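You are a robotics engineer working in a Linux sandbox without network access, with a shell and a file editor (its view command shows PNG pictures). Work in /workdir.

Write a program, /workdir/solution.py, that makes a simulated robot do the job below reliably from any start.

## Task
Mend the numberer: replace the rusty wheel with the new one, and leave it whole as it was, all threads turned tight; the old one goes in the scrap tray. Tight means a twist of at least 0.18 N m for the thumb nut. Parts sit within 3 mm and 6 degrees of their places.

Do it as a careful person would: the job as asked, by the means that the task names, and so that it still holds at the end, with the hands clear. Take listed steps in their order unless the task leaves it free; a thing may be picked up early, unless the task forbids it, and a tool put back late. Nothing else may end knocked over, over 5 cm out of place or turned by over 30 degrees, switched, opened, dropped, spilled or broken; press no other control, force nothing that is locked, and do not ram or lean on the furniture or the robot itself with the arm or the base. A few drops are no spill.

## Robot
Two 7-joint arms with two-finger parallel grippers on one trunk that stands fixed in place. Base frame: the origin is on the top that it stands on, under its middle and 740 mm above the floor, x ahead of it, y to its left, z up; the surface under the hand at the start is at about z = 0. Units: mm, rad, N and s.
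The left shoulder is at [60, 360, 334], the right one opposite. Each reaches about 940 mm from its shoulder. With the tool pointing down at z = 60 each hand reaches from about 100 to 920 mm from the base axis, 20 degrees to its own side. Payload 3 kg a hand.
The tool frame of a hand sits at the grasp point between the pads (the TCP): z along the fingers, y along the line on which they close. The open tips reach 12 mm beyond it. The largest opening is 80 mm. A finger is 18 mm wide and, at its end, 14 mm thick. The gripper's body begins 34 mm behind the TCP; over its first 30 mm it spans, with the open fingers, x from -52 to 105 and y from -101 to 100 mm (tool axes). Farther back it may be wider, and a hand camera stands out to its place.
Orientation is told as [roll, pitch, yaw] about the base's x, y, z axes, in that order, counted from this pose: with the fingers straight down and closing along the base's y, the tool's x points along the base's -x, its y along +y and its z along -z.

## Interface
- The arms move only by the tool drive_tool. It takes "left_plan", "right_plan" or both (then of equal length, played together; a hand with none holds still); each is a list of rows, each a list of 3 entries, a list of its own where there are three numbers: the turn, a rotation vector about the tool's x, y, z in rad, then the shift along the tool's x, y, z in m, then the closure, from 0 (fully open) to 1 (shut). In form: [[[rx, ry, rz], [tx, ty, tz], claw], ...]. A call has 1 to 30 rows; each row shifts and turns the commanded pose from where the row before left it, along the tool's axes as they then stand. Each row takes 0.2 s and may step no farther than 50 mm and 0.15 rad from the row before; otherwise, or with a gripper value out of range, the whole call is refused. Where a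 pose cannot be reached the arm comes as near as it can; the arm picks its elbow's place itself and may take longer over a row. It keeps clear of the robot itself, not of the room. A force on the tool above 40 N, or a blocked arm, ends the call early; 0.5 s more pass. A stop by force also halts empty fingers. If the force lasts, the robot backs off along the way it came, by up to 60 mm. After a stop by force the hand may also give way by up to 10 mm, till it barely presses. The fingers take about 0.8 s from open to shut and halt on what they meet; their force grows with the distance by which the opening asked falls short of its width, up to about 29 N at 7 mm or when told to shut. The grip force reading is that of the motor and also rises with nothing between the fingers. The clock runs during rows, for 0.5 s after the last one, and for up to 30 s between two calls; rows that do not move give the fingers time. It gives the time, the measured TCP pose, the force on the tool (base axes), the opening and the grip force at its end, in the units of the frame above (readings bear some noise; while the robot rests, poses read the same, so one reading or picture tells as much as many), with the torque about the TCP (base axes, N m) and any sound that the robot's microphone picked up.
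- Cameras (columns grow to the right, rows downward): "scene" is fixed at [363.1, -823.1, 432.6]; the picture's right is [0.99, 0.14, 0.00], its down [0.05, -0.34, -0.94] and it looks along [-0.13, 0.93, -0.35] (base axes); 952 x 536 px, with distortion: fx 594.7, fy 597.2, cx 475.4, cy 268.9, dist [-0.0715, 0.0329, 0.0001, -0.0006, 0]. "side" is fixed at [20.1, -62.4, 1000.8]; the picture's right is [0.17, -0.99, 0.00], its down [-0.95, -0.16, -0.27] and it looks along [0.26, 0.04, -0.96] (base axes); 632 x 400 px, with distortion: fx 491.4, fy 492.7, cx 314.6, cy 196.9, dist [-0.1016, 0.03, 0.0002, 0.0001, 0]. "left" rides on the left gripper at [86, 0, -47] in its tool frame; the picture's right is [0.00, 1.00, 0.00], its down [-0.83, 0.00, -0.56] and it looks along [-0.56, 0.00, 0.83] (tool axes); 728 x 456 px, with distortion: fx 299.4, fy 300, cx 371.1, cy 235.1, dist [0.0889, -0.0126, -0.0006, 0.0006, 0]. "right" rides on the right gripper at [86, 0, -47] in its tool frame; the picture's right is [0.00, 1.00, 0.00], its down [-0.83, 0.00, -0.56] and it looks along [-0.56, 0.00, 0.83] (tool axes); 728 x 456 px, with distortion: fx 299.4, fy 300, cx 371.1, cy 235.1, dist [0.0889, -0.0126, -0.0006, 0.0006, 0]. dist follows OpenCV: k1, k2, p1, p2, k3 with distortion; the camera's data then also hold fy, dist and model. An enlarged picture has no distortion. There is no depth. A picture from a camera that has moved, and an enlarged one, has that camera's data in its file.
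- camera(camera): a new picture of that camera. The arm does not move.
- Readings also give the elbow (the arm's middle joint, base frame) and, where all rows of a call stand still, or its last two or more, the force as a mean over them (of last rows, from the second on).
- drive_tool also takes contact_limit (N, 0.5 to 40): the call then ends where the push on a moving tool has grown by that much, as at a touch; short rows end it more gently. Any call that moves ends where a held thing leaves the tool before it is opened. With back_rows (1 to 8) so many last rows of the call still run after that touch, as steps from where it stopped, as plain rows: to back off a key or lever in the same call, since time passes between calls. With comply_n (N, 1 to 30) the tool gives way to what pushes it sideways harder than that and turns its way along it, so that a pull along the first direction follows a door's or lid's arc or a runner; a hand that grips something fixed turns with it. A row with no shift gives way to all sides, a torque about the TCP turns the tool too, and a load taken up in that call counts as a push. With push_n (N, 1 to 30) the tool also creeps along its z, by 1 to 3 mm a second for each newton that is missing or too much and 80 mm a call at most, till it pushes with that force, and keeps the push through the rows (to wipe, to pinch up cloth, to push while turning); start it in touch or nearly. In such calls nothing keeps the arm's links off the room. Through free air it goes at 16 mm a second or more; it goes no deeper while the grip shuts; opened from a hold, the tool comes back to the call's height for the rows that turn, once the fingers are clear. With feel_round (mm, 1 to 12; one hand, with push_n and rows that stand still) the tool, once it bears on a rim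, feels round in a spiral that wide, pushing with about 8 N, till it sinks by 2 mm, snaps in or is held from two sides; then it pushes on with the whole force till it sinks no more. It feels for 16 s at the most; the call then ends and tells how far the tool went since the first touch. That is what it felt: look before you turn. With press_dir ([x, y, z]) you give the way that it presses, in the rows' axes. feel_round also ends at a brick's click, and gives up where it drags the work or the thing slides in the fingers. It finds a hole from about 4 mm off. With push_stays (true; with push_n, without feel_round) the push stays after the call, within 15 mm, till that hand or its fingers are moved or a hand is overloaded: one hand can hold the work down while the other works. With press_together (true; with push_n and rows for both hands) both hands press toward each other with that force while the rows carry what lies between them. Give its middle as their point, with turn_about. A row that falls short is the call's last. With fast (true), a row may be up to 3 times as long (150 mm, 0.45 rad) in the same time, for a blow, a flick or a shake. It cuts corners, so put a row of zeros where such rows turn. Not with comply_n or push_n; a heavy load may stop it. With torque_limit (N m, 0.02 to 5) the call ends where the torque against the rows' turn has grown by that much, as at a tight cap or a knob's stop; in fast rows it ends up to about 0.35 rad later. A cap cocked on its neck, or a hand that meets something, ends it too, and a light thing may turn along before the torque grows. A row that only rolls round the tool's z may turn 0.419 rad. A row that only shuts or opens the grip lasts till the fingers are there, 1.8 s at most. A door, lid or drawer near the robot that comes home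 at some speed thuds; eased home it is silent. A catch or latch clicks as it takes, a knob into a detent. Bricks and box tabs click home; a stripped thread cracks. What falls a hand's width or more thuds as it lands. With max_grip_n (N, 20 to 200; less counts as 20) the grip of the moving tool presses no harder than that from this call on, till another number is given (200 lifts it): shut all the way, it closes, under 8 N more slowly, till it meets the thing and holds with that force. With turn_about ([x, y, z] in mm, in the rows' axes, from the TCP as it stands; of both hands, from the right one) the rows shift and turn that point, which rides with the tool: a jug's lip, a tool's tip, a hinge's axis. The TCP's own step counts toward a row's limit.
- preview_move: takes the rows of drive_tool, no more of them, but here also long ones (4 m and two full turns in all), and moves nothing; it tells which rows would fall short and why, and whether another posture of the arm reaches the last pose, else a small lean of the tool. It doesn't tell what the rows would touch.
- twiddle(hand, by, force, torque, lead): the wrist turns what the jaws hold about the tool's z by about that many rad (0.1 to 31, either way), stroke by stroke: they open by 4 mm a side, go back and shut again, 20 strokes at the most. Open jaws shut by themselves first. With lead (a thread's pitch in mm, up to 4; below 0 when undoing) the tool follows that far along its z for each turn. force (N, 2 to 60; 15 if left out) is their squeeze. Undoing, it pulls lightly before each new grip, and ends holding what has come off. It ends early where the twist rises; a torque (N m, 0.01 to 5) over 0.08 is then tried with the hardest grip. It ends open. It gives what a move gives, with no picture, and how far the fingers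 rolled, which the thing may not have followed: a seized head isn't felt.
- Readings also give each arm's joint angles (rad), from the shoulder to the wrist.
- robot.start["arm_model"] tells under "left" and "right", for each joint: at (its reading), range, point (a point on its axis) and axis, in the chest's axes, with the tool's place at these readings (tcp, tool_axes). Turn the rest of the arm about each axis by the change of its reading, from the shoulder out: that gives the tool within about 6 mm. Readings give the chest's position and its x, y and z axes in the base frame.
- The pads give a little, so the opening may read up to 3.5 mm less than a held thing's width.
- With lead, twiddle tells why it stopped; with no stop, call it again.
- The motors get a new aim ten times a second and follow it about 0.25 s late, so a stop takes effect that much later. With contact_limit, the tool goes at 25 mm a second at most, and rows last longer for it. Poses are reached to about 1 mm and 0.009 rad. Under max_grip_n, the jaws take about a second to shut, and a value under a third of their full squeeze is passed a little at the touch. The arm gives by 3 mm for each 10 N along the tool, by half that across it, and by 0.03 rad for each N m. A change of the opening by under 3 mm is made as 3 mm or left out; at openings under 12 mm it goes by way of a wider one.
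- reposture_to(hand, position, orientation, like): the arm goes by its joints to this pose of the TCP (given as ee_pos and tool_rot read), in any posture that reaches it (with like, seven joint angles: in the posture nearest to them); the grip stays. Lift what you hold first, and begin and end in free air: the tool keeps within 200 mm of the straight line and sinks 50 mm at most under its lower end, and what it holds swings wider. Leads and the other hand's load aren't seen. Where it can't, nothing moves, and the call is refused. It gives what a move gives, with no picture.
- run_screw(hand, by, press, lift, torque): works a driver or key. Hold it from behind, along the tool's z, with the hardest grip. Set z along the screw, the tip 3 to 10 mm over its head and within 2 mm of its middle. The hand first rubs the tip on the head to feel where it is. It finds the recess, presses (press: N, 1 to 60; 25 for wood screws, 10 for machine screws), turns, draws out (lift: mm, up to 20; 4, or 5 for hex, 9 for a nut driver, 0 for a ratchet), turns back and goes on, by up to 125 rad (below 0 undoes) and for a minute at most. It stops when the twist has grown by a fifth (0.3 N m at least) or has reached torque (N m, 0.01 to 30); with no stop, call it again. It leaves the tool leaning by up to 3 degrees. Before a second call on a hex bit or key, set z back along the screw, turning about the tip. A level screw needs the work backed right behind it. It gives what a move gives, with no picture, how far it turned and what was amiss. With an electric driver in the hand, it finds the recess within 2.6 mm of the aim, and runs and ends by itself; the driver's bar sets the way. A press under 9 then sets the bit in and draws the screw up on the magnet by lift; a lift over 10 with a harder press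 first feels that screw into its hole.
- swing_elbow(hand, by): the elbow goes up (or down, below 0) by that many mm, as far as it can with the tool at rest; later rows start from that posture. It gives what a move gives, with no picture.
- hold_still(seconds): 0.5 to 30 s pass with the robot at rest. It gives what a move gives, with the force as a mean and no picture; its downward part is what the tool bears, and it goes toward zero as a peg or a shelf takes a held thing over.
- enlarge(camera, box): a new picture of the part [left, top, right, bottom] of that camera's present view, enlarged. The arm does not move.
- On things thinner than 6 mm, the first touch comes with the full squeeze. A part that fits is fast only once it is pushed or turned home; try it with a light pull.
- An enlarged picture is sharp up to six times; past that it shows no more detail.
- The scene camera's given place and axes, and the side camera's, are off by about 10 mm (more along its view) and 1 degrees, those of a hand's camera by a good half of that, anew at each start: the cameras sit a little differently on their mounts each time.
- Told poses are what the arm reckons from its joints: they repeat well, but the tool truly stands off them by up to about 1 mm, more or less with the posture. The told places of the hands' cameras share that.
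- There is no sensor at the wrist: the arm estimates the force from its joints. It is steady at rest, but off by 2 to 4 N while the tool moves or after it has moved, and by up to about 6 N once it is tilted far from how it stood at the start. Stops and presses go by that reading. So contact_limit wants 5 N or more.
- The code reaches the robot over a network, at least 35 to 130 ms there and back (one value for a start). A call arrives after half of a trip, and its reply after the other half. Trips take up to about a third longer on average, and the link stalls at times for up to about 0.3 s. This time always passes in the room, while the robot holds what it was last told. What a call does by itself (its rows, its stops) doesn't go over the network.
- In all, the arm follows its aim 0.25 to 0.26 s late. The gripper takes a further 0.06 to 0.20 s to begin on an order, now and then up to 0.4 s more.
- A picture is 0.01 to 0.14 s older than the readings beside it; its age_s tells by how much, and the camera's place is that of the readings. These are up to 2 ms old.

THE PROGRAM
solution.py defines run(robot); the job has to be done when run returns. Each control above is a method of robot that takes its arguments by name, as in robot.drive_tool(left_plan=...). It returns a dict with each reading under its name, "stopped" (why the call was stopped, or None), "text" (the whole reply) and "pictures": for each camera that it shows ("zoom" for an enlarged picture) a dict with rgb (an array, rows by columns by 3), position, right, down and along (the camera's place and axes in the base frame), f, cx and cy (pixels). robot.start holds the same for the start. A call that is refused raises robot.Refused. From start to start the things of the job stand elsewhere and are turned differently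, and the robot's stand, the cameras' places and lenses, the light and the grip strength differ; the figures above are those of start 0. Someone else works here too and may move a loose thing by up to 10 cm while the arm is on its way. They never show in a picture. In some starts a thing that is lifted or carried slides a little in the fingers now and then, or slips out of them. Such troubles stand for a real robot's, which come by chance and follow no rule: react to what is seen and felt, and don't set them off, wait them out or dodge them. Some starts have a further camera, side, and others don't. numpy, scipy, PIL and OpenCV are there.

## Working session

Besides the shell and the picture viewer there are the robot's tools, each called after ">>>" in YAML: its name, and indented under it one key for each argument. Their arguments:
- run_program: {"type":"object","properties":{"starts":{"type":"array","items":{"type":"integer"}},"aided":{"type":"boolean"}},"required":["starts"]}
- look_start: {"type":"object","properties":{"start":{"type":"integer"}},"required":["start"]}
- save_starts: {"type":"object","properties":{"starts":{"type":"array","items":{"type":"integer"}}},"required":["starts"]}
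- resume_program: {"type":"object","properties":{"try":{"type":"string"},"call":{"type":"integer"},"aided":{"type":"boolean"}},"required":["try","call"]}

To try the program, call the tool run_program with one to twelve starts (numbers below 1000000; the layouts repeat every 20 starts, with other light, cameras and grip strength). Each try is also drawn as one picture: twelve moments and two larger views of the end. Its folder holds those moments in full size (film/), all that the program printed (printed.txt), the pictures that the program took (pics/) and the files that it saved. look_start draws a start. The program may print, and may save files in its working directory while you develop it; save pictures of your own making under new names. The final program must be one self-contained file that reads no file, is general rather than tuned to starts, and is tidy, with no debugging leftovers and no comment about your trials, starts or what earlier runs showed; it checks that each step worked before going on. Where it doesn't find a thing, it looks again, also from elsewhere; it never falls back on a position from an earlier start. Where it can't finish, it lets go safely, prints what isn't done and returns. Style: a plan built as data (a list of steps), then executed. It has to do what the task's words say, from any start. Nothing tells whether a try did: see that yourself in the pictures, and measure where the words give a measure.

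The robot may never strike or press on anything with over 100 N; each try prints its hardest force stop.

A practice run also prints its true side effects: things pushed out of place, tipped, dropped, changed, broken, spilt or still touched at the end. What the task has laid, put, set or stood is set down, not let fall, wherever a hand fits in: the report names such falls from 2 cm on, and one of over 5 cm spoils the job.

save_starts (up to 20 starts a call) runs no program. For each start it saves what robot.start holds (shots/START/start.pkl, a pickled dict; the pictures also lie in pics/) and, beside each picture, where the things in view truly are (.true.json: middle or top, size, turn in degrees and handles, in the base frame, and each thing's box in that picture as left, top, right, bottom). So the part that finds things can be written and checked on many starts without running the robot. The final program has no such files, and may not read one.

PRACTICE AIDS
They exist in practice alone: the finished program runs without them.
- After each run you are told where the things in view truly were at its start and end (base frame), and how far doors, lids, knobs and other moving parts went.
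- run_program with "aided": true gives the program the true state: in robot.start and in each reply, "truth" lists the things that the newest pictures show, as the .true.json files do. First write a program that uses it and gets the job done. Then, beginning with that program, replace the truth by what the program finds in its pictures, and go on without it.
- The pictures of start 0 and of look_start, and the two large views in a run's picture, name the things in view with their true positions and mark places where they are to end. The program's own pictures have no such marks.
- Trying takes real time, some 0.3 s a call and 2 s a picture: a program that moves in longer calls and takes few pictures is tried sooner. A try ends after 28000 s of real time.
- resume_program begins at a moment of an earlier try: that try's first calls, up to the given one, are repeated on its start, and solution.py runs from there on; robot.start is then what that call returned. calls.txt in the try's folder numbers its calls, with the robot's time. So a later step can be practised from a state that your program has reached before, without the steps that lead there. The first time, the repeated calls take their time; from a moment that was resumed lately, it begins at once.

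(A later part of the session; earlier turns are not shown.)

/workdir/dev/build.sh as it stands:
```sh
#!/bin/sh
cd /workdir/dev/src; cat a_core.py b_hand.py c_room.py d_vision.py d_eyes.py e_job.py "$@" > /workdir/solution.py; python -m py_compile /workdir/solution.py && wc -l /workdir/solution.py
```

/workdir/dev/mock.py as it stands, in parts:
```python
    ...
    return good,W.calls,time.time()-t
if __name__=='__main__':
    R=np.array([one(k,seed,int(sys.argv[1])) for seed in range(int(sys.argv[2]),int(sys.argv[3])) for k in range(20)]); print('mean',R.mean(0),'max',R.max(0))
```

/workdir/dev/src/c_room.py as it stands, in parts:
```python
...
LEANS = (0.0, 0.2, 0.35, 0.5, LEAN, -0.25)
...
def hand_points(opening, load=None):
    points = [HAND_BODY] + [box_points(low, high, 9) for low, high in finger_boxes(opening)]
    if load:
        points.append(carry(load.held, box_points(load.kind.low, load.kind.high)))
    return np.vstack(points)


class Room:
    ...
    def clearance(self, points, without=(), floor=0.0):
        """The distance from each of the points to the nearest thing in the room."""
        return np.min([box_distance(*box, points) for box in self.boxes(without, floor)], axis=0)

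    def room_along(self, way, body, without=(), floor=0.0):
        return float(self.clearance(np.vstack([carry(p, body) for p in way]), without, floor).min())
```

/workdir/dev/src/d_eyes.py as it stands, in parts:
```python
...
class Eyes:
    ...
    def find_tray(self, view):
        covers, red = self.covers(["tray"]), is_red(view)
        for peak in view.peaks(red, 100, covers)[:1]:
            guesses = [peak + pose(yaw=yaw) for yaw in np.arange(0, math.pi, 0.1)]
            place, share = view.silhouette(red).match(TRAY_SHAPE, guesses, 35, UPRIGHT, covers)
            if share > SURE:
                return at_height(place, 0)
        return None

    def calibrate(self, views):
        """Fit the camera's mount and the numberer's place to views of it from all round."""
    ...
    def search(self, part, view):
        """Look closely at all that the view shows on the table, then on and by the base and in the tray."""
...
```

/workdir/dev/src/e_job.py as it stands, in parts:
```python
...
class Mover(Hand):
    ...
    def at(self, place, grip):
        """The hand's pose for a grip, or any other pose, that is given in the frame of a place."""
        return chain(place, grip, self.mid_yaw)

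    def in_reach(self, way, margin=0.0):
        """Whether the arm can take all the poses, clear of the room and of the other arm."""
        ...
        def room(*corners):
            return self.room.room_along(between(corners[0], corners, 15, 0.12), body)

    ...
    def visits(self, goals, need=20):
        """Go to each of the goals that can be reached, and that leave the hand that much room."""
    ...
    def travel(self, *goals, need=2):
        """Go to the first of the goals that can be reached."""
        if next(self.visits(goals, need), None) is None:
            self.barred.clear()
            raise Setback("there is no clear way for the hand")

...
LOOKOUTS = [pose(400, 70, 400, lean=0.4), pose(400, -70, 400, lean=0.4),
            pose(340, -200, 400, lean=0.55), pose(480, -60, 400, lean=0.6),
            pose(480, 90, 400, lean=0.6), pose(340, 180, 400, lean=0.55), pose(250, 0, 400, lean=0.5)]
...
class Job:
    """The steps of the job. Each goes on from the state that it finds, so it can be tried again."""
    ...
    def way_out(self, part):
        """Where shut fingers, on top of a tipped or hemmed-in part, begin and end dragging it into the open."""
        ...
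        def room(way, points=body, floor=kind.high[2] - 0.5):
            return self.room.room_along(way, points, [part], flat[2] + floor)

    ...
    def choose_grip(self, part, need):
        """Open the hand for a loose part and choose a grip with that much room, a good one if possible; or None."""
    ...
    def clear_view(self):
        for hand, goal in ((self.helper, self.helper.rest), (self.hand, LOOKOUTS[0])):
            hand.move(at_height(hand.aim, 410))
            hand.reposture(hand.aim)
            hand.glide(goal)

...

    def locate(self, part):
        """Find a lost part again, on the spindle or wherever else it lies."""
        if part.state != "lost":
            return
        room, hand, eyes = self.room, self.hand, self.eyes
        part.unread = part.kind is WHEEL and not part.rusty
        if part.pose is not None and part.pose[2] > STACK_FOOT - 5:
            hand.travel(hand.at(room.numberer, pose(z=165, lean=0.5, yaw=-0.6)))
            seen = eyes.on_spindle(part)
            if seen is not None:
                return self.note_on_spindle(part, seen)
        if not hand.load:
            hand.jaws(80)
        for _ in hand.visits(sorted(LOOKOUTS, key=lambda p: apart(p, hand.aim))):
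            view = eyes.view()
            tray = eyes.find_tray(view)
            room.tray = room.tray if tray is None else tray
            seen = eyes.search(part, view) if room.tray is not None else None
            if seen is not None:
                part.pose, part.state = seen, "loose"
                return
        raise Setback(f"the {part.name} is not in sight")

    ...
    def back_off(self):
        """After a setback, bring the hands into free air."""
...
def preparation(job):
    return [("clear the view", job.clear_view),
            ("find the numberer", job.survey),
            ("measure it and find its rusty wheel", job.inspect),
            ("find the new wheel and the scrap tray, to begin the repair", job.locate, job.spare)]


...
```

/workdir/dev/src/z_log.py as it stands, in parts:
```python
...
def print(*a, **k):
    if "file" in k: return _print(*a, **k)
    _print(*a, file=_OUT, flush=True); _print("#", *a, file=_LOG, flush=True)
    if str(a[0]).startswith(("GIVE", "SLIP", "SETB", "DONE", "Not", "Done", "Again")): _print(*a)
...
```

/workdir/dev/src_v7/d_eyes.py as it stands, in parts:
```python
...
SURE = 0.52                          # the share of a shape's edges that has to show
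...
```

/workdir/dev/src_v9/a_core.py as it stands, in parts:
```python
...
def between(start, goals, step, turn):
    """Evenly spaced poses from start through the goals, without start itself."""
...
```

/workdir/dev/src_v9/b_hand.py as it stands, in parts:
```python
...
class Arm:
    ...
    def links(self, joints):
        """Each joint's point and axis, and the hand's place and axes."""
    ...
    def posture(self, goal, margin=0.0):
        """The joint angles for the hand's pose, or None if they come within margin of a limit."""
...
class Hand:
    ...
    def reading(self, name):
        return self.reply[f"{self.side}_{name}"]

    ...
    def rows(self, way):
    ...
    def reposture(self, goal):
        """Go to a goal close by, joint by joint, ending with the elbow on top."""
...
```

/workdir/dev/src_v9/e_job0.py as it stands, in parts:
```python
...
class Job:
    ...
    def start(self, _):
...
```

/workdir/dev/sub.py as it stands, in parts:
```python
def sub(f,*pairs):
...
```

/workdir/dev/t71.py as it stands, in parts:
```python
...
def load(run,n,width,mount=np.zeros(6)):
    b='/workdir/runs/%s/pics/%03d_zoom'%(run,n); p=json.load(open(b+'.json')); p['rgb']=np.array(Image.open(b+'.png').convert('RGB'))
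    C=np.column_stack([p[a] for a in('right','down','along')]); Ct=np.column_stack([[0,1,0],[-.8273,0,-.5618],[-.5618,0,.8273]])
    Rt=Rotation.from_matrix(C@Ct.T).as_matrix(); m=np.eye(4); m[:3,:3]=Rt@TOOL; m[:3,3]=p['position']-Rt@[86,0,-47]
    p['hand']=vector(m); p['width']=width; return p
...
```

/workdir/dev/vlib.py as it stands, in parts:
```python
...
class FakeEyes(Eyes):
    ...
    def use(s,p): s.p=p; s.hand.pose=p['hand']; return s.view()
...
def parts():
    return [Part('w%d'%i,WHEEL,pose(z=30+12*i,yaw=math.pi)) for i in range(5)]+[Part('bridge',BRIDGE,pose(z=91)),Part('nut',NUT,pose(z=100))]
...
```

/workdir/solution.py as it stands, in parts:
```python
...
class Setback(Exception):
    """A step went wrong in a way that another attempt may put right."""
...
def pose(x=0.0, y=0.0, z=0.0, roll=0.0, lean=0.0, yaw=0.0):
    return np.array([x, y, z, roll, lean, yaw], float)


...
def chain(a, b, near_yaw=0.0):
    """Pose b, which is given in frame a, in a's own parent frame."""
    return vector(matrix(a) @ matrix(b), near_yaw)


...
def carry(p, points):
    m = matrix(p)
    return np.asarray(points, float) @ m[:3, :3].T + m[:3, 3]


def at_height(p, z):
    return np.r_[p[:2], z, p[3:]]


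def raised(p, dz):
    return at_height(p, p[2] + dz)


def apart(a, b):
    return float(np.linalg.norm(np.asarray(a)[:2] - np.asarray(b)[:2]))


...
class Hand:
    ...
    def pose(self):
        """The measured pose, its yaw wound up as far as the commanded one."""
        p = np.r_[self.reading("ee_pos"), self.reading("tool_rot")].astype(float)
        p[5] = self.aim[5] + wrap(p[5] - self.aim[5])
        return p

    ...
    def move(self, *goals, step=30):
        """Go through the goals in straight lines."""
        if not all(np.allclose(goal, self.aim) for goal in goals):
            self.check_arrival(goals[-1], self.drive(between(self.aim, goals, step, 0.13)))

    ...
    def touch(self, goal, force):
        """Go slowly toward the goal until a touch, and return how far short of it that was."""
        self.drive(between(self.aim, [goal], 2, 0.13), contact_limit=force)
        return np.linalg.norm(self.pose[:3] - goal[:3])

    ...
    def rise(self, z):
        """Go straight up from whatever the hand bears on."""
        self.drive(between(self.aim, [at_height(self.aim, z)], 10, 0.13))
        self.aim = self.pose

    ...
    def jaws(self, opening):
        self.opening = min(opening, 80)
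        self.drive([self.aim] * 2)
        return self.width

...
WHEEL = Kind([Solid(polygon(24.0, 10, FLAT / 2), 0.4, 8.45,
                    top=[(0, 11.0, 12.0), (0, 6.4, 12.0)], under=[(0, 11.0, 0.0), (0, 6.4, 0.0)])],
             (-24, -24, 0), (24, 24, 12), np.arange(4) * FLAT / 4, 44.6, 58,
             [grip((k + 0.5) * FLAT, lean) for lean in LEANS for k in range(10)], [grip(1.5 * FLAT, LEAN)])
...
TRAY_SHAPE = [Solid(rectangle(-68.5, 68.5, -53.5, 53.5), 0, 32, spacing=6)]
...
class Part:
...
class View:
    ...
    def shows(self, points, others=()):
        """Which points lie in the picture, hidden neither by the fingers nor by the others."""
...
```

```bash
cd /workdir/dev; cat > e.py <<'E'
from sub import sub
sub('d_eyes.py',('''            if share > SURE:
                return at_height(place, 0)
        return None

    def calibrate''','''            if share > SURE and view.shows(carry(place, TRAY_SHAPE[0].points)).mean() > 0.7:
                return at_height(place, 0)
        return None

    def calibrate'''))
sub('e_job.py',
('''    def locate(self, part):''','''    def look_round(self):
        """Views from the lookouts, nearest first. The tray's place is noted from each that shows it."""
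        for _ in self.hand.visits(sorted(LOOKOUTS, key=lambda p: apart(p, self.hand.aim))):
            view = self.eyes.view()
            tray = self.eyes.find_tray(view)
            self.room.tray = self.room.tray if tray is None else tray
            yield view

    def locate_tray(self):
        if not any(self.room.tray is not None for _ in self.look_round()):
            raise Setback("the scrap tray is not in sight")

    def locate(self, part):'''),
(('''        for _ in hand.visits(sorted(LOOKOUTS''','''            if seen is not None:
                part.pose, part.state = seen, "loose"
                return
        raise Setback(f"the {part.name} is not in'''),'''        for view in self.look_round():
            seen = eyes.search(part, view)
'''),
('''            ("find the new wheel and the scrap tray, to begin the repair", job.locate, job.spare)]''',
'''            ("find the scrap tray", job.locate_tray),
            ("find the new wheel, to begin the repair", job.locate, job.spare)]'''))
E
python e.py; cat > src/y_gap.py <<'E'

def repair(job):
    h = job.hand; part = Part("ghost", WHEEL, None, "loose"); part.unread = True; job.room.parts.append(part)
    def probe(x, y):
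        part.pose = pose(x, y, yaw=0.1 * (x + y)); t = h.reply["clock"]
        try:
            h.travel(*sorted(LOOKOUTS, key=lambda p: apart(p, part.pose)))
            g = job.choose_grip(part, 3); way = None
            if g is not None:
                goal = h.at(part.pose, g); h.travel(raised(goal, 35), need=-3); h.move(h.at(chain(part.pose, pose(z=35)), g), step=20)
                r = h.touch(goal, 8); h.move(raised(h.aim, 40), step=12)
            else:
                h.jaws(0); way = job.way_out(part)
                if way is None: return print("GIVE", x, y, "no plan")
                goal = way[0]; h.travel(raised(way[0], 40)); h.move(raised(way[0], 15)); r = h.touch(way[0], 8), h.touch(way[1], 8); h.rise(way[0][2] + 50)
            print("GIVE", x, y, "drag" if way else "grip", goal[4:], np.round(r, 1))
            h.travel(h.neutral)
        except job.setbacks as e:
            print("GIVE", x, y, "FAILED", h.aim, str(e)[:260], (h.reply["stopped"] or "")[:200]); job.back_off(); h.barred.clear()
    return [("probe", probe, *p) for p in ((64, -187), (60, -140), (60, -220), (45, -180), (70, -100), (100, -220), (105, -60), (120, -20), (125, 30), (105, 70),
                                          (80, 100), (90, 140), (70, 180), (120, 180), (140, 220), (140, -260), (165, -300), (200, -340), (200, 260), (225, 320))]
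E
./build.sh z_log.py y_gap.py; cd /workdir; python - <<'E'
s=open('solution.py').read(); print('look_down_at' in s,'best_grip' in s)
E
```

```text
1756 /workdir/solution.py
False False
```

>>> run_program:
  starts: [16]
  aided: true

```text
start 16: the program ran to its end; ended at 456 s after 365 calls; force stops 0; side effects: none; picture: runs/045_start16/film.png
truly, at the start (base frame, mm): wheel middle [385.0, -25.0, 36.0], turned -90.0 degrees; wheel middle [385.0, -25.0, 48.0], turned -90.0 degrees; wheel middle [367.0, -228.0, 6.0], turned -72.0 degrees; wheel middle [385.0, -25.0, 72.0], turned -90.0 degrees; wheel middle [385.0, -25.0, 84.0], turned -90.0 degrees; brass bridge middle [406.0, -25.0, 96.0], turned -90.0 degrees; thumb nut middle [385.0, -25.0, 108.0], turned -90.0 degrees; rusty wheel middle [385.0, -25.0, 60.0], turned -90.0 degrees; scrap tray top [373.0, 234.0, 4.0], turned -108.0 degrees; scrap tray middle [373.0, 234.0, 16.0], turned -108.0 degrees; numberer leaflet middle [653.0, 42.0, 133.0], turned -90.0 degrees
truly, at the end (base frame, mm): wheel middle [385.0, -25.0, 36.0], turned -90.0 degrees; wheel middle [385.0, -25.0, 48.0], turned -90.0 degrees; wheel middle [367.0, -228.0, 6.0], turned -72.0 degrees; wheel middle [385.0, -25.0, 72.0], turned -90.0 degrees; wheel middle [385.0, -25.0, 84.0], turned -90.0 degrees; brass bridge middle [406.0, -25.0, 96.0], turned -90.0 degrees; thumb nut middle [385.0, -25.0, 108.0], turned -90.0 degrees; rusty wheel middle [385.0, -25.0, 60.0], turned -90.0 degrees; scrap tray top [373.0, 234.0, 4.0], turned -108.0 degrees
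GIVE 64 -187 FAILED [ 109.84 -139.72  400.     -0.     -0.06   -0.51] it found no way there; nothing moved 
GIVE 60 -140 FAILED [  60.64 -140.63  400.     -0.      0.2    -0.77] it found no way there; nothing moved 
GIVE 60 -220 no plan
GIVE 45 -180 FAILED [  47.39 -178.23  400.      0.      0.66    0.64] it found no way there; nothing moved 
GIVE 70 -100 grip [-0.25 -4.57] 0.9
GIVE 70 -100 FAILED [  70.16 -101.11  265.      0.     -0.25   -4.57] it found no way there; nothing moved 
GIVE 100 -220 FAILED [ 181.92 -212.84   51.12    0.      0.62    0.17] it found no way there; nothing moved 
GIVE 105 -60 grip [-0.25 -4.61] 0.9
GIVE 120 -20 drag [ 0.66 -1.  ] [0.3 0.5]
GIVE 125 30 grip [-0.25 -3.04] 0.6
GIVE 105 70 grip [0.66 0.22] 0.3
GIVE 80 100 grip [0.66 0.09] 0.9
GIVE 90 140 drag [ 0.66 -0.04] [0.5 1. ]
GIVE 70 180 no plan
GIVE 120 180 grip [ 0.66 -1.1 ] 0.9
GIVE 140 220 drag [ 0.66 -1.18] [0.2 0.8]
GIVE 140 -260 no plan
GIVE 165 -300 FAILED [ 168.7  -300.7   156.     -0.      0.66   -0.41] a move fell short 
GIVE 200 -340 FAILED [ 168.3  -300.8   179.      0.      0.66   -0.41] there is no clear way for the hand 
GIVE 200 260 FAILED [ 168.5  -300.8   180.2     0.      0.66   -0.41] there is no clear way for the hand 
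GIVE 225 320 FAILED [ 168.5  -300.8   180.2     0.      0.66   -0.41] there is no clear way for the hand 
Done: the numberer is mended and the rusty wheel lies in the scrap tray.
```

```bash
cd /workdir; grep -n -B4 "FAILED" runs/045_start16/moves.txt | cut -c1-330 | head -60
```

```text
84-73.1 reposture [] [203.28 -46.57 400.    -0.     0.31  -0.17] err [-0.18 -0.33  0.1 ] [ 0. -2. -4.] F [0.5, -1.1, -2.4] w 58.0 E [ 52. 368. 660.] Q [ 1.08 -0.29  0.04  2.19  0.26  1.44  0.88]   
85-74.3 reposture [] [156.56 -93.15 400.    -0.     0.13  -0.34] err [ 0.04  0.25 -0.6 ] [ 3. -1.  3.] F [2.8, 0.4, -0.7] w 58.0 E [ 62. 360. 661.] Q [ 1.35 -0.26 -0.02  2.16  0.1   1.31  0.96]   
86-75.3 reposture [] [ 109.84 -139.72  400.     -0.     -0.06   -0.51] err [-0.34 -0.18  0.4 ] [ 0. -1.  3.] F [1.4, -0.4, -0.4] w 58.0 E [ 63. 342. 660.] Q [ 1.52 -0.2  -0.03  2.12 -0.06  1.18  1.01]   
87-75.3 reposture [] [ 109.84 -139.72  400.     -0.     -0.06   -0.51] err [-0.34 -0.18  0.4 ] [ 0. -1.  3.] F [1.4, -0.4, -0.4] w 58.0 E [ 63. 342. 660.] Q [ 1.52 -0.2  -0.03  2.12 -0.06  1.18  1.01]   
88:# GIVE 64 -187 FAILED [ 109.84 -139.72  400.     -0.     -0.06   -0.51] it found no way there; nothing moved 
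--
94-81.4 reposture [] [186.88 -46.88 400.    -0.     0.4   -0.26] err [-0.38 -0.52 -0.4 ] [ 5. -4.  1.] F [0.1, 0.0, -0.2] w 58.0 E [ 62. 361. 661.] Q [ 1.16 -0.26 -0.02  2.16  0.29  1.51  0.82]   
95-82.5 reposture [] [123.76 -93.75 400.    -0.     0.3   -0.52] err [-0.16 -0.35 -0.7 ] [ 5.  0. -2.] F [3.2, 0.9, -0.6] w 58.0 E [ 65. 338. 660.] Q [ 1.33 -0.18  0.01  2.08  0.22  1.46  0.77]   
96-83.5 reposture [] [  60.64 -140.63  400.     -0.      0.2    -0.77] err [-0.64 -0.37  0.3 ] [ 4. -3.  1.] F [1.5, 1.2, -1.0] w 58.0 E [ 60. 307. 656.] Q [ 1.4  -0.09  0.11  1.98  0.14  1.41  0.71]   
97-83.5 reposture [] [  60.64 -140.63  400.     -0.      0.2    -0.77] err [-0.64 -0.37  0.3 ] [ 4. -3.  1.] F [1.5, 1.2, -1.0] w 58.0 E [ 60. 307. 656.] Q [ 1.4  -0.09  0.11  1.98  0.14  1.41  0.71]   
98:# GIVE 60 -140 FAILED [  60.64 -140.63  400.     -0.      0.2    -0.77] it found no way there; nothing moved 
--
112-99.9 reposture [] [148.69 -89.12 400.     0.     0.58   0.32] err [-0.19 -0.48  0.1 ] [-2. -4. -3.] F [2.5, 0.2, -1.4] w 57.6 E [ 48. 370. 660.] Q [ 1.08 -0.3   0.07  2.26  0.62  1.3   1.25]   
113-100.9 reposture [] [  98.04 -133.67  400.      0.      0.62    0.48] err [-0.44 -0.13 -0.5 ] [ 5. -2.  5.] F [3.5, 1.7, 0.7] w 57.6 E [ 55. 364. 661.] Q [ 1.26 -0.27  0.04  2.28  0.7   1.1   1.47]   
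114-101.9 reposture [] [  47.39 -178.23  400.      0.      0.66    0.64] err [ 0.21 -0.27  0.  ] [-4. -4. -5.] F [4.1, -0.9, -0.8] w 57.6 E [ 60. 348. 660.] Q [ 1.44 -0.22  0.02  2.26  0.76  0.89  1.66]   
115-101.9 reposture [] [  47.39 -178.23  400.      0.      0.66    0.64] err [ 0.21 -0.27  0.  ] [-4. -4. -5.] F [4.1, -0.9, -0.8] w 57.6 E [ 60. 348. 660.] Q [ 1.44 -0.22  0.02  2.26  0.76  0.89  1.66]   
116:# GIVE 45 -180 FAILED [  47.39 -178.23  400.      0.      0.66    0.64] it found no way there; nothing moved 
--
141-# GIVE 70 -100 grip [-0.25 -4.57] 0.9
142-135.1 drive [] [  70.16 -101.11  200.      0.     -0.25   -4.57] err [ 0.14  0.11 -0.6 ] [5. 4. 4.] F [1.2, 0.6, -1.8] w 57.6 E [ 66. 258. 644.] Q [ 1.41  0.07  0.13  2.32  0.03  1.   -3.05]   
143-136.1 reposture [] [  70.16 -101.11  265.      0.     -0.25   -4.57] err [ 0.24  0.41 -0.2 ] [5. 4. 4.] F [0.8, -1.5, -1.1] w 57.6 E [ 61. 290. 653.] Q [ 1.4  -0.04  0.14  2.26  0.04  1.17 -3.05]   
144-136.1 reposture [] [  70.16 -101.11  265.      0.     -0.25   -4.57] err [ 0.24  0.41 -0.2 ] [5. 4. 4.] F [0.8, -1.5, -1.1] w 57.6 E [ 61. 290. 653.] Q [ 1.4  -0.04  0.14  2.26  0.04  1.17 -3.05]   
145:# GIVE 70 -100 FAILED [  70.16 -101.11  265.      0.     -0.25   -4.57] it found no way there; nothing moved 
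--
165-159.2 drive [] [ 340.   -200.     51.12    0.      0.55    0.  ] err [ 0.   -0.1   0.28] [0. 2. 0.] F [1.6, -1.5, -0.8] w 57.6 E [223. 126. 493.] Q [0.94 0.81 0.06 1.61 0.46 1.1  0.7 ]   
166-160.5 reposture [] [ 260.96 -206.42   51.12    0.      0.59    0.08] err [-0.86 -0.38  0.28] [ 2. -4. -0.] F [1.7, -1.6, 0.0] w 57.6 E [185. 122. 519.] Q [1.08 0.71 0.03 1.79 0.63 0.98 0.73]   
167-161.5 reposture [] [ 181.92 -212.84   51.12    0.      0.62    0.17] err [-0.02 -0.06 -0.02] [-2. -0. -0.] F [3.2, 0.6, 0.4] w 57.6 E [151. 120. 536.] Q [1.2  0.65 0.03 1.93 0.81 0.88 0.76]   
168-161.5 reposture [] [ 181.92 -212.84   51.12    0.      0.62    0.17] err [-0.02 -0.06 -0.02] [-2. -0. -0.] F [3.2, 0.6, 0.4] w 57.6 E [151. 120. 536.] Q [1.2  0.65 0.03 1.93 0.81 0.88 0.76]   
169:# GIVE 100 -220 FAILED [ 181.92 -212.84   51.12    0.      0.62    0.17] it found no way there; nothing moved 
--
393-446.9 reposture [] [ 282.57 -233.73  260.      0.      0.59   -0.14] err [-0.17 -0.17 -0.3 ] [ 3. -3.  6.] F [2.8, 0.4, -2.0] w 0.0 E [171. 154. 562.] Q [ 1.08  0.54 -0.01  1.49  0.46  1.5   0.81]   
394-447.8 reposture [] [ 225.15 -267.46  260.      0.      0.62   -0.27] err [-0.25 -0.44 -0.2 ] [ 2. -2.  1.] F [2.2, 1.0, -1.0] w 0.0 E [159. 128. 541.] Q [1.17 0.63 0.01 1.35 0.47 1.58 0.8 ]   
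395-449.7 reposture [] [ 167.72 -301.18  260.      0.      0.66   -0.41] err [ 0.48 -0.02  0.9 ] [-2. -2. -2.] F [1.1, -0.3, -1.2] w 0.0 E [145.  97. 508.] Q [1.26 0.75 0.   1.15 0.48 1.7  0.8 ]   
396-451.0 drive [] [ 167.72 -301.18   67.12    0.      0.66   -0.41] err [ 0.98  0.48 88.88] [-2. -0. -4.] F [2.1, 0.0, -0.7] w 0.0 E [149.  81. 478.] Q [1.26 0.86 0.01 1.23 0.47 1.53 0.72]   
397:# GIVE 165 -300 FAILED [ 168.7  -300.7   156.     -0.      0.66   -0.41] a move fell short 
398-# STEP back_off 451.0
399-452.6 drive [] [ 168.7  -300.7   156.     -0.      0.66   -0.41] err [ 2.1  5.1 -0.5] [ 9.  3. -2.] F [6.2, 20.0, 4.7] w 40.6 E [150.  82. 480.] Q [1.25 0.85 0.01 1.24 0.47 1.53 0.71]   
400-453.7 drive [] [ 168.7  -300.7   180.     -0.      0.66   -0.41] err [-0.4 -0.1 -1. ] [ 4. -2.  2.] F [2.5, 1.4, -1.3] w 43.6 E [149.  85. 486.] Q [1.25 0.83 0.02 1.22 0.47 1.56 0.74]   
401:# GIVE 200 -340 FAILED [ 168.3  -300.8   179.      0.      0.66   -0.41] there is no clear way for the hand 
402-# STEP back_off 453.7
403-456.2 drive [] [ 168.3  -300.8   180.      0.      0.66   -0.41] err [0.2 0.  0.2] [-2.  2. -1.] F [3.0, 1.3, -0.9] w 43.6 E [149.  85. 487.] Q [1.25 0.83 0.02 1.22 0.47 1.56 0.74]   
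404:# GIVE 200 260 FAILED [ 168.5  -300.8   180.2     0.      0.66   -0.41] there is no clear way for the hand 
405-# STEP back_off 456.2
406:# GIVE 225 320 FAILED [ 168.5  -300.8   180.2     0.      0.66   -0.41] there is no clear way for the hand 
```

```bash
cd /workdir; cat dev/src/x_probe.py dev/src/x_elbow.py; python - <<'E'
import pickle
S=pickle.load(open('/workdir/shots/0/start.pkl','rb')); print(S.keys()); print(S['arm_model']['left']); print(S['text'][:1500])
E
grep -h -i "preview\|would fall\|keeps clear\|itself" runs/0[01]*/printed.txt | cut -c1-300 | sort | uniq -c | sort -rn | head -20
```

```text
import pickle
def run(robot):
    h, o = Hand(robot, "left"), Hand(robot, "right")
    o.move(at_height(o.aim, 480), pose(360, -450, 550)); h.move(at_height(h.aim, 420)); h.move(pose(300,0,330,lean=.3,yaw=-.8))
    print("idle", o.reading("elbow"), o.reading("joint angles"))
    rng = np.random.default_rng(0); out = []
    while len(out) < 220:
        g = pose(rng.uniform(160, 380), rng.uniform(-350, -60), rng.uniform(170, 260), lean=rng.choice([0, .3, .66, .66]), yaw=rng.uniform(-3.8, 0.3))
        if carry(g,(0,0,250))[0] > 430: continue
        q = h.arm.posture(g, 0.08)
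        if q is None: continue
        try: h.reposture(g); res = "ok"
        except robot.Refused as e: res = "refused " + str(e)
        except Setback as e: res = "setback " + str(e)
        pv = None
        if res == "ok":
            pv = robot.preview_move(**h.rows(between(h.aim, [at_height(g, 20)], 15, .1)))["text"]
        out.append((g, q, res, np.array(h.reading("joint angles")), pv))
    pickle.dump((out, robot.start["arm_model"], o.reading("joint angles"), robot.start["chest axes"], robot.start["chest position"]), open("probe.pkl", "wb"))
def run(robot):
    h = Hand(robot, "left"); print("DONE", h.pose, h.reading("elbow"), h.joints)
    r = robot.camera(camera="scene"); cv2.imwrite("scene.png", r["pictures"]["scene"]["rgb"][..., ::-1])
    r = robot.swing_elbow(hand="left", by=300); print("DONE", r["left_elbow"], r["left_joint angles"], r["left_ee_pos"], r["stopped"], r["text"][:300])
dict_keys(['stopped', 'text', 'clock', 'left_ee_pos', 'left_tool_rot', 'left_ft_force', 'left_torque', 'left_width', 'left_finger_force', 'left_joint angles', 'left_elbow', 'right_ee_pos', 'right_tool_rot', 'right_ft_force', 'right_torque', 'right_width', 'right_finger_force', 'right_joint angles', 'right_elbow', 'chest position', 'chest axes', 'pictures', 'arm_model'])
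{'at': [0.12322, -0.25709, 0.11502, 2.23228, 0.03159, 1.16483, 0.22131], 'range': [[-2.86234, 2.86234], [-1.72788, 1.72788], [-2.86234, 2.86234], [0.10472, 3.03687], [-2.86234, 2.86234], [-0.57596, 3.12414], [-3.64774, 2.07694]], 'point': [[60.0, 360.0, 0.0], [60.0, 360.0, 0.0], [-19.7, 369.9, 305.7], [57.8, 350.7, 326.5], [433.1, 263.4, 250.6], [433.1, 263.4, 250.6], [518.9, 244.0, 143.6]], 'axis': [[0.0, 0.0, -1.0], [0.1229, 0.9924, 0.0], [0.2523, -0.0312, -0.9672], [0.2322, 0.9722, 0.0292], [-0.8962, 0.2022, 0.3949], [0.2201, 0.9755, 0.0001], [0.0, -0.0001, 1.0]], 'slides': [False, False, False, False, False, False, False], 'tcp': [519.0, 244.0, 43.6], 'tool_axes': [[-1.0, 0.0006, 0.0], [0.0006, 1.0, 0.0001], [0.0, 0.0001, -1.0]]}
clock: 0.0
left_ee_pos: [519.1, 243.9, 377.6]
left_tool_rot: [0.0, 0.0, 0.0]
left_ft_force: [0.0, 0.0, 0.0]
left_torque: [0.0, 0.0, 0.0]
left_width: 80.0
left_finger_force: 0.1
left_joint angles: [0.124, -0.257, 0.115, 2.232, 0.031, 1.164, 0.222]
left_elbow: [58.0, 350.9, 660.2]
right_ee_pos: [478.1, -197.3, 304.6]
right_tool_rot: [0.0, -0.002, 0.0]
right_ft_force: [0.0, 0.0, 0.0]
right_torque: [0.0, 0.0, 0.0]
right_width: 80.0
right_finger_force: 0.0
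right_joint angles: [1.107, -0.349, -0.703, 2.429, -0.267, 0.997, 0.579]
right_elbow: [86.0, -428.0, 652.0]
chest position: [-0.1, 0.0, 333.9]
chest axes: [[1.0, -0.0002, 0.0], [0.0002, 1.0, 0.0], [0.0, 0.0, 1.0]]
      1 {'stopped': None, 'text': 'left hand would fall short: row 2 (row 2: joint 3, 7 at its end (1 is at the shoulder); short by 2.0 mm and 0.105 rad; another posture of the arm reaches the last pose)', 'left hand would fall short': 'row 2 (row 2: joint 3, 7 at its end (1 is at the shoulder); short by 2.
      1 {'stopped': None, 'text': "left hand would fall short: row 1, 2 (row 1: the arm would meet the robot's body; short by 31.0 mm and 0.0 rad; no clear posture reaches the last pose from here)", 'left hand would fall short': "row 1, 2 (row 1: the arm would meet the robot's body; short by 31.0 mm and 0.0
      1 {'stopped': None, 'text': "left hand would fall short: row 1 (row 1: the arm would meet the robot's body; short by 34.0 mm and 0.0 rad; no clear posture reaches the last pose from here; it does with the tool turned by [-0.367, 0.367, 0.0] rad about the base axes)", 'left hand would fall short': "row
```

```bash
cd /workdir/dev; cat > src/y_body.py <<'E'

def run(robot):
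    import pickle, time
    job = Job(robot); job.clear_view(); h = job.hand; room = job.room
    rng = np.random.default_rng(int(robot.start["left_ee_pos"][0] * 10)); out = []
    while len(out) < 330:
        w = rng.choice([1, 44, 58]); body = hand_points(w)
        for _ in range(3000):
            g = pose(rng.uniform(30, 230), rng.uniform(-340, 260), rng.choice([22, 22, 22, 55, 55, 110, 150, 200, 260, 330, 400]), lean=rng.choice(LEANS + (0.66, 0.85)), yaw=rng.uniform(-4.7, 1.3))
            q = h.arm.posture(g, 0.08)
            if q is None: continue
            pts = h.arm.links(q)[0]; fa = np.linspace(*pts[3:5], 7); r = room.room_along([g], body)
            if r < 2 or room.clearance(fa).min() < 70 or np.linalg.norm(h.other_shoulder - fa[-1], axis=1).min() < 160: continue
            near = np.linalg.norm(carry(g, body)[:, None] - h.other_shoulder[:2], axis=2).min()
            if r > 45 and near > 130 and np.linalg.norm(fa[:, :2], axis=1).min() > 110: continue
            safe = np.r_[g[0] + 90 + 0.3 * (230 - g[0]), 0.8 * g[1], max(g[2], 150), g[3:]]
            if h.in_reach([safe], 0.05): break
        h.barred.clear()
        try:
            h.reposture(h.aim if h.aim[0] > 200 else last); h.jaws(w); h.reposture(safe); last = safe
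        except job.setbacks as e:
            try: h.reposture(h.neutral); h.jaws(w); h.reposture(safe); last = safe
            except job.setbacks: continue
        pv = robot.preview_move(**h.rows(between(h.aim, [g], 12, .1)))["text"]
        try: h.reposture(g); res = "ok"
        except robot.Refused as e: res = "refused " + str(e)
        except Setback as e: res = "setback " + str(e)
        out.append((g, w, q, res, np.array(h.reading("joint angles")), pv, h.reading("ft_force"), safe))
        if res == "ok":
            try: h.reposture(safe)
            except job.setbacks: pass
    pickle.dump((out, job.helper.reading("joint angles")), open("probe.pkl", "wb"))
E
./build.sh y_body.py
```

```text
1704 /workdir/solution.py
```

>>> run_program:
  starts: [16,17]
  aided: true

```text
start 16: the program ran to its end; ended at 2288 s after 1907 calls; force stops 0; side effects: none; picture: runs/046_start16/film.png
truly, at the start (base frame, mm): wheel middle [385.0, -25.0, 36.0], turned -90.0 degrees; wheel middle [385.0, -25.0, 48.0], turned -90.0 degrees; wheel middle [367.0, -228.0, 6.0], turned -72.0 degrees; wheel middle [385.0, -25.0, 72.0], turned -90.0 degrees; wheel middle [385.0, -25.0, 84.0], turned -90.0 degrees; brass bridge middle [406.0, -25.0, 96.0], turned -90.0 degrees; thumb nut middle [385.0, -25.0, 108.0], turned -90.0 degrees; rusty wheel middle [385.0, -25.0, 60.0], turned -90.0 degrees; scrap tray top [373.0, 234.0, 4.0], turned -108.0 degrees; scrap tray middle [373.0, 234.0, 16.0], turned -108.0 degrees; numberer leaflet middle [653.0, 42.0, 133.0], turned -90.0 degrees
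truly, at the end (base frame, mm): wheel middle [385.0, -25.0, 36.0], turned -90.0 degrees; wheel middle [385.0, -25.0, 48.0], turned -90.0 degrees; wheel middle [367.0, -228.0, 6.0], turned -72.0 degrees; wheel middle [385.0, -25.0, 72.0], turned -90.0 degrees; wheel middle [385.0, -25.0, 84.0], turned -90.0 degrees; brass bridge middle [406.0, -25.0, 96.0], turned -90.0 degrees; thumb nut middle [385.0, -25.0, 108.0], turned -90.0 degrees; rusty wheel middle [385.0, -25.0, 60.0], turned -90.0 degrees; scrap tray top [373.0, 234.0, 4.0], turned -108.0 degrees; scrap tray middle [373.0, 234.0, 16.0], turned -108.0 degrees; numberer leaflet middle [653.0, 42.0, 133.0], turned -90.0 degrees

start 17: the program ran to its end; ended at 2391 s after 1918 calls; force stops 0; side effects: none; picture: runs/046_start17/film.png
truly, at the start (base frame, mm): wheel middle [385.0, -25.0, 36.0], turned -90.0 degrees; wheel middle [385.0, -25.0, 48.0], turned -90.0 degrees; wheel middle [258.0, -230.0, 6.0], turned 126.0 degrees; wheel middle [385.0, -25.0, 72.0], turned -90.0 degrees; wheel middle [385.0, -25.0, 84.0], turned -90.0 degrees; brass bridge middle [406.0, -25.0, 96.0], turned -90.0 degrees; thumb nut middle [385.0, -25.0, 108.0], turned -90.0 degrees; rusty wheel middle [385.0, -25.0, 60.0], turned -90.0 degrees; scrap tray top [308.0, 239.0, 4.0], turned -121.0 degrees; numberer leaflet middle [638.0, -47.0, 133.0], turned -98.0 degrees; scrap tray middle [308.0, 239.0, 16.0], turned -121.0 degrees
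truly, at the end (base frame, mm): wheel middle [385.0, -25.0, 36.0], turned -90.0 degrees; wheel middle [385.0, -25.0, 48.0], turned -90.0 degrees; wheel middle [258.0, -230.0, 6.0], turned 126.0 degrees; wheel middle [385.0, -25.0, 72.0], turned -90.0 degrees; wheel middle [385.0, -25.0, 84.0], turned -90.0 degrees; brass bridge middle [406.0, -25.0, 96.0], turned -90.0 degrees; thumb nut middle [385.0, -25.0, 108.0], turned -90.0 degrees; rusty wheel middle [385.0, -25.0, 60.0], turned -90.0 degrees; scrap tray top [286.0, 251.0, 4.0], turned -125.0 degrees; scrap tray middle [286.0, 251.0, 16.0], turned -125.0 degrees; numberer leaflet middle [638.0, -47.0, 133.0], turned -98.0 degrees
```

```bash
cd /workdir/dev; cat > t80.py <<'E'
from mock import *
import mock
job=Job(Robot); h=job.hand; room=job.room
D=[]
for r in ('046_start16','046_start17'):
    out,qr=pickle.load(open('../runs/%s/probe.pkl'%r,'rb')); D+=out
if __name__=='__main__':
    print(qr); P,A,_,_=job.helper.arm.links(np.array(qr)); print(P[:4],A[:3])
    print(collections.Counter((d[3][:40],re.sub(r'[-\d.]+','',d[5].split('(')[1].split(';')[0]) if '(' in d[5] else d[5][:30]) for d in D))
    import matplotlib; matplotlib.use('Agg'); import matplotlib.pyplot as plt
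    f,ax=plt.subplots(2,3,figsize=(15,10))
    for a,(lo,hi) in zip(ax.flat,((0,30),(30,60),(60,120),(120,210),(210,270),(270,500))):
        for g,w,q,res,*_ in D:
            if lo<g[2]<hi: a.plot(g[1],g[0],'g.' if res=='ok' else 'rx')
        a.set_title('%d-%d'%(lo,hi))
    plt.tight_layout(); plt.savefig('m.png')
    print('forces',np.percentile([np.linalg.norm(d[6]) for d in D if d[3]=='ok'],[50,90,99,100]))
    print('posture dev',np.percentile([np.abs(d[2]-d[4]).max() for d in D if d[3]=='ok'],[50,75,90,99,100]))
E
python t80.py
```

```text
[0.117, -0.749, -0.241, 2.155, -0.162, 1.717, -0.086]
[[  59.83 -360.01  333.9 ]
 [  59.83 -360.01  333.9 ]
 [-153.87 -385.04  565.41]
 [ -93.35 -397.81  619.93]] [[ 0.    0.    1.  ]
 [-0.12  0.99  0.  ]
 [-0.68 -0.08  0.73]]
Counter({('ok', 'every row is in reach'): 497, ('refused it found no way there; nothing m', 'row : the arm would meet the other arm'): 64, ('refused it found no way there; nothing m', 'every row is in reach'): 47, ('refused it found no way there; nothing m', "row : the arm would meet the robot's body"): 45, ('ok', 'row : the arm would meet the other arm'): 3, ('ok', 'row : joint  at its end '): 2, ('setback a move fell short', 'every row is in reach'): 1, ('refused it found no way there; nothing m', 'row : joint  at its end '): 1})Traceback (most recent call last):
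  File "/workdir/dev/t80.py", line 10, in <module>
    import matplotlib; matplotlib.use('Agg'); import matplotlib.pyplot as plt
    ^^^^^^^^^^^^^^^^^
ModuleNotFoundError: No module named 'matplotlib'
```

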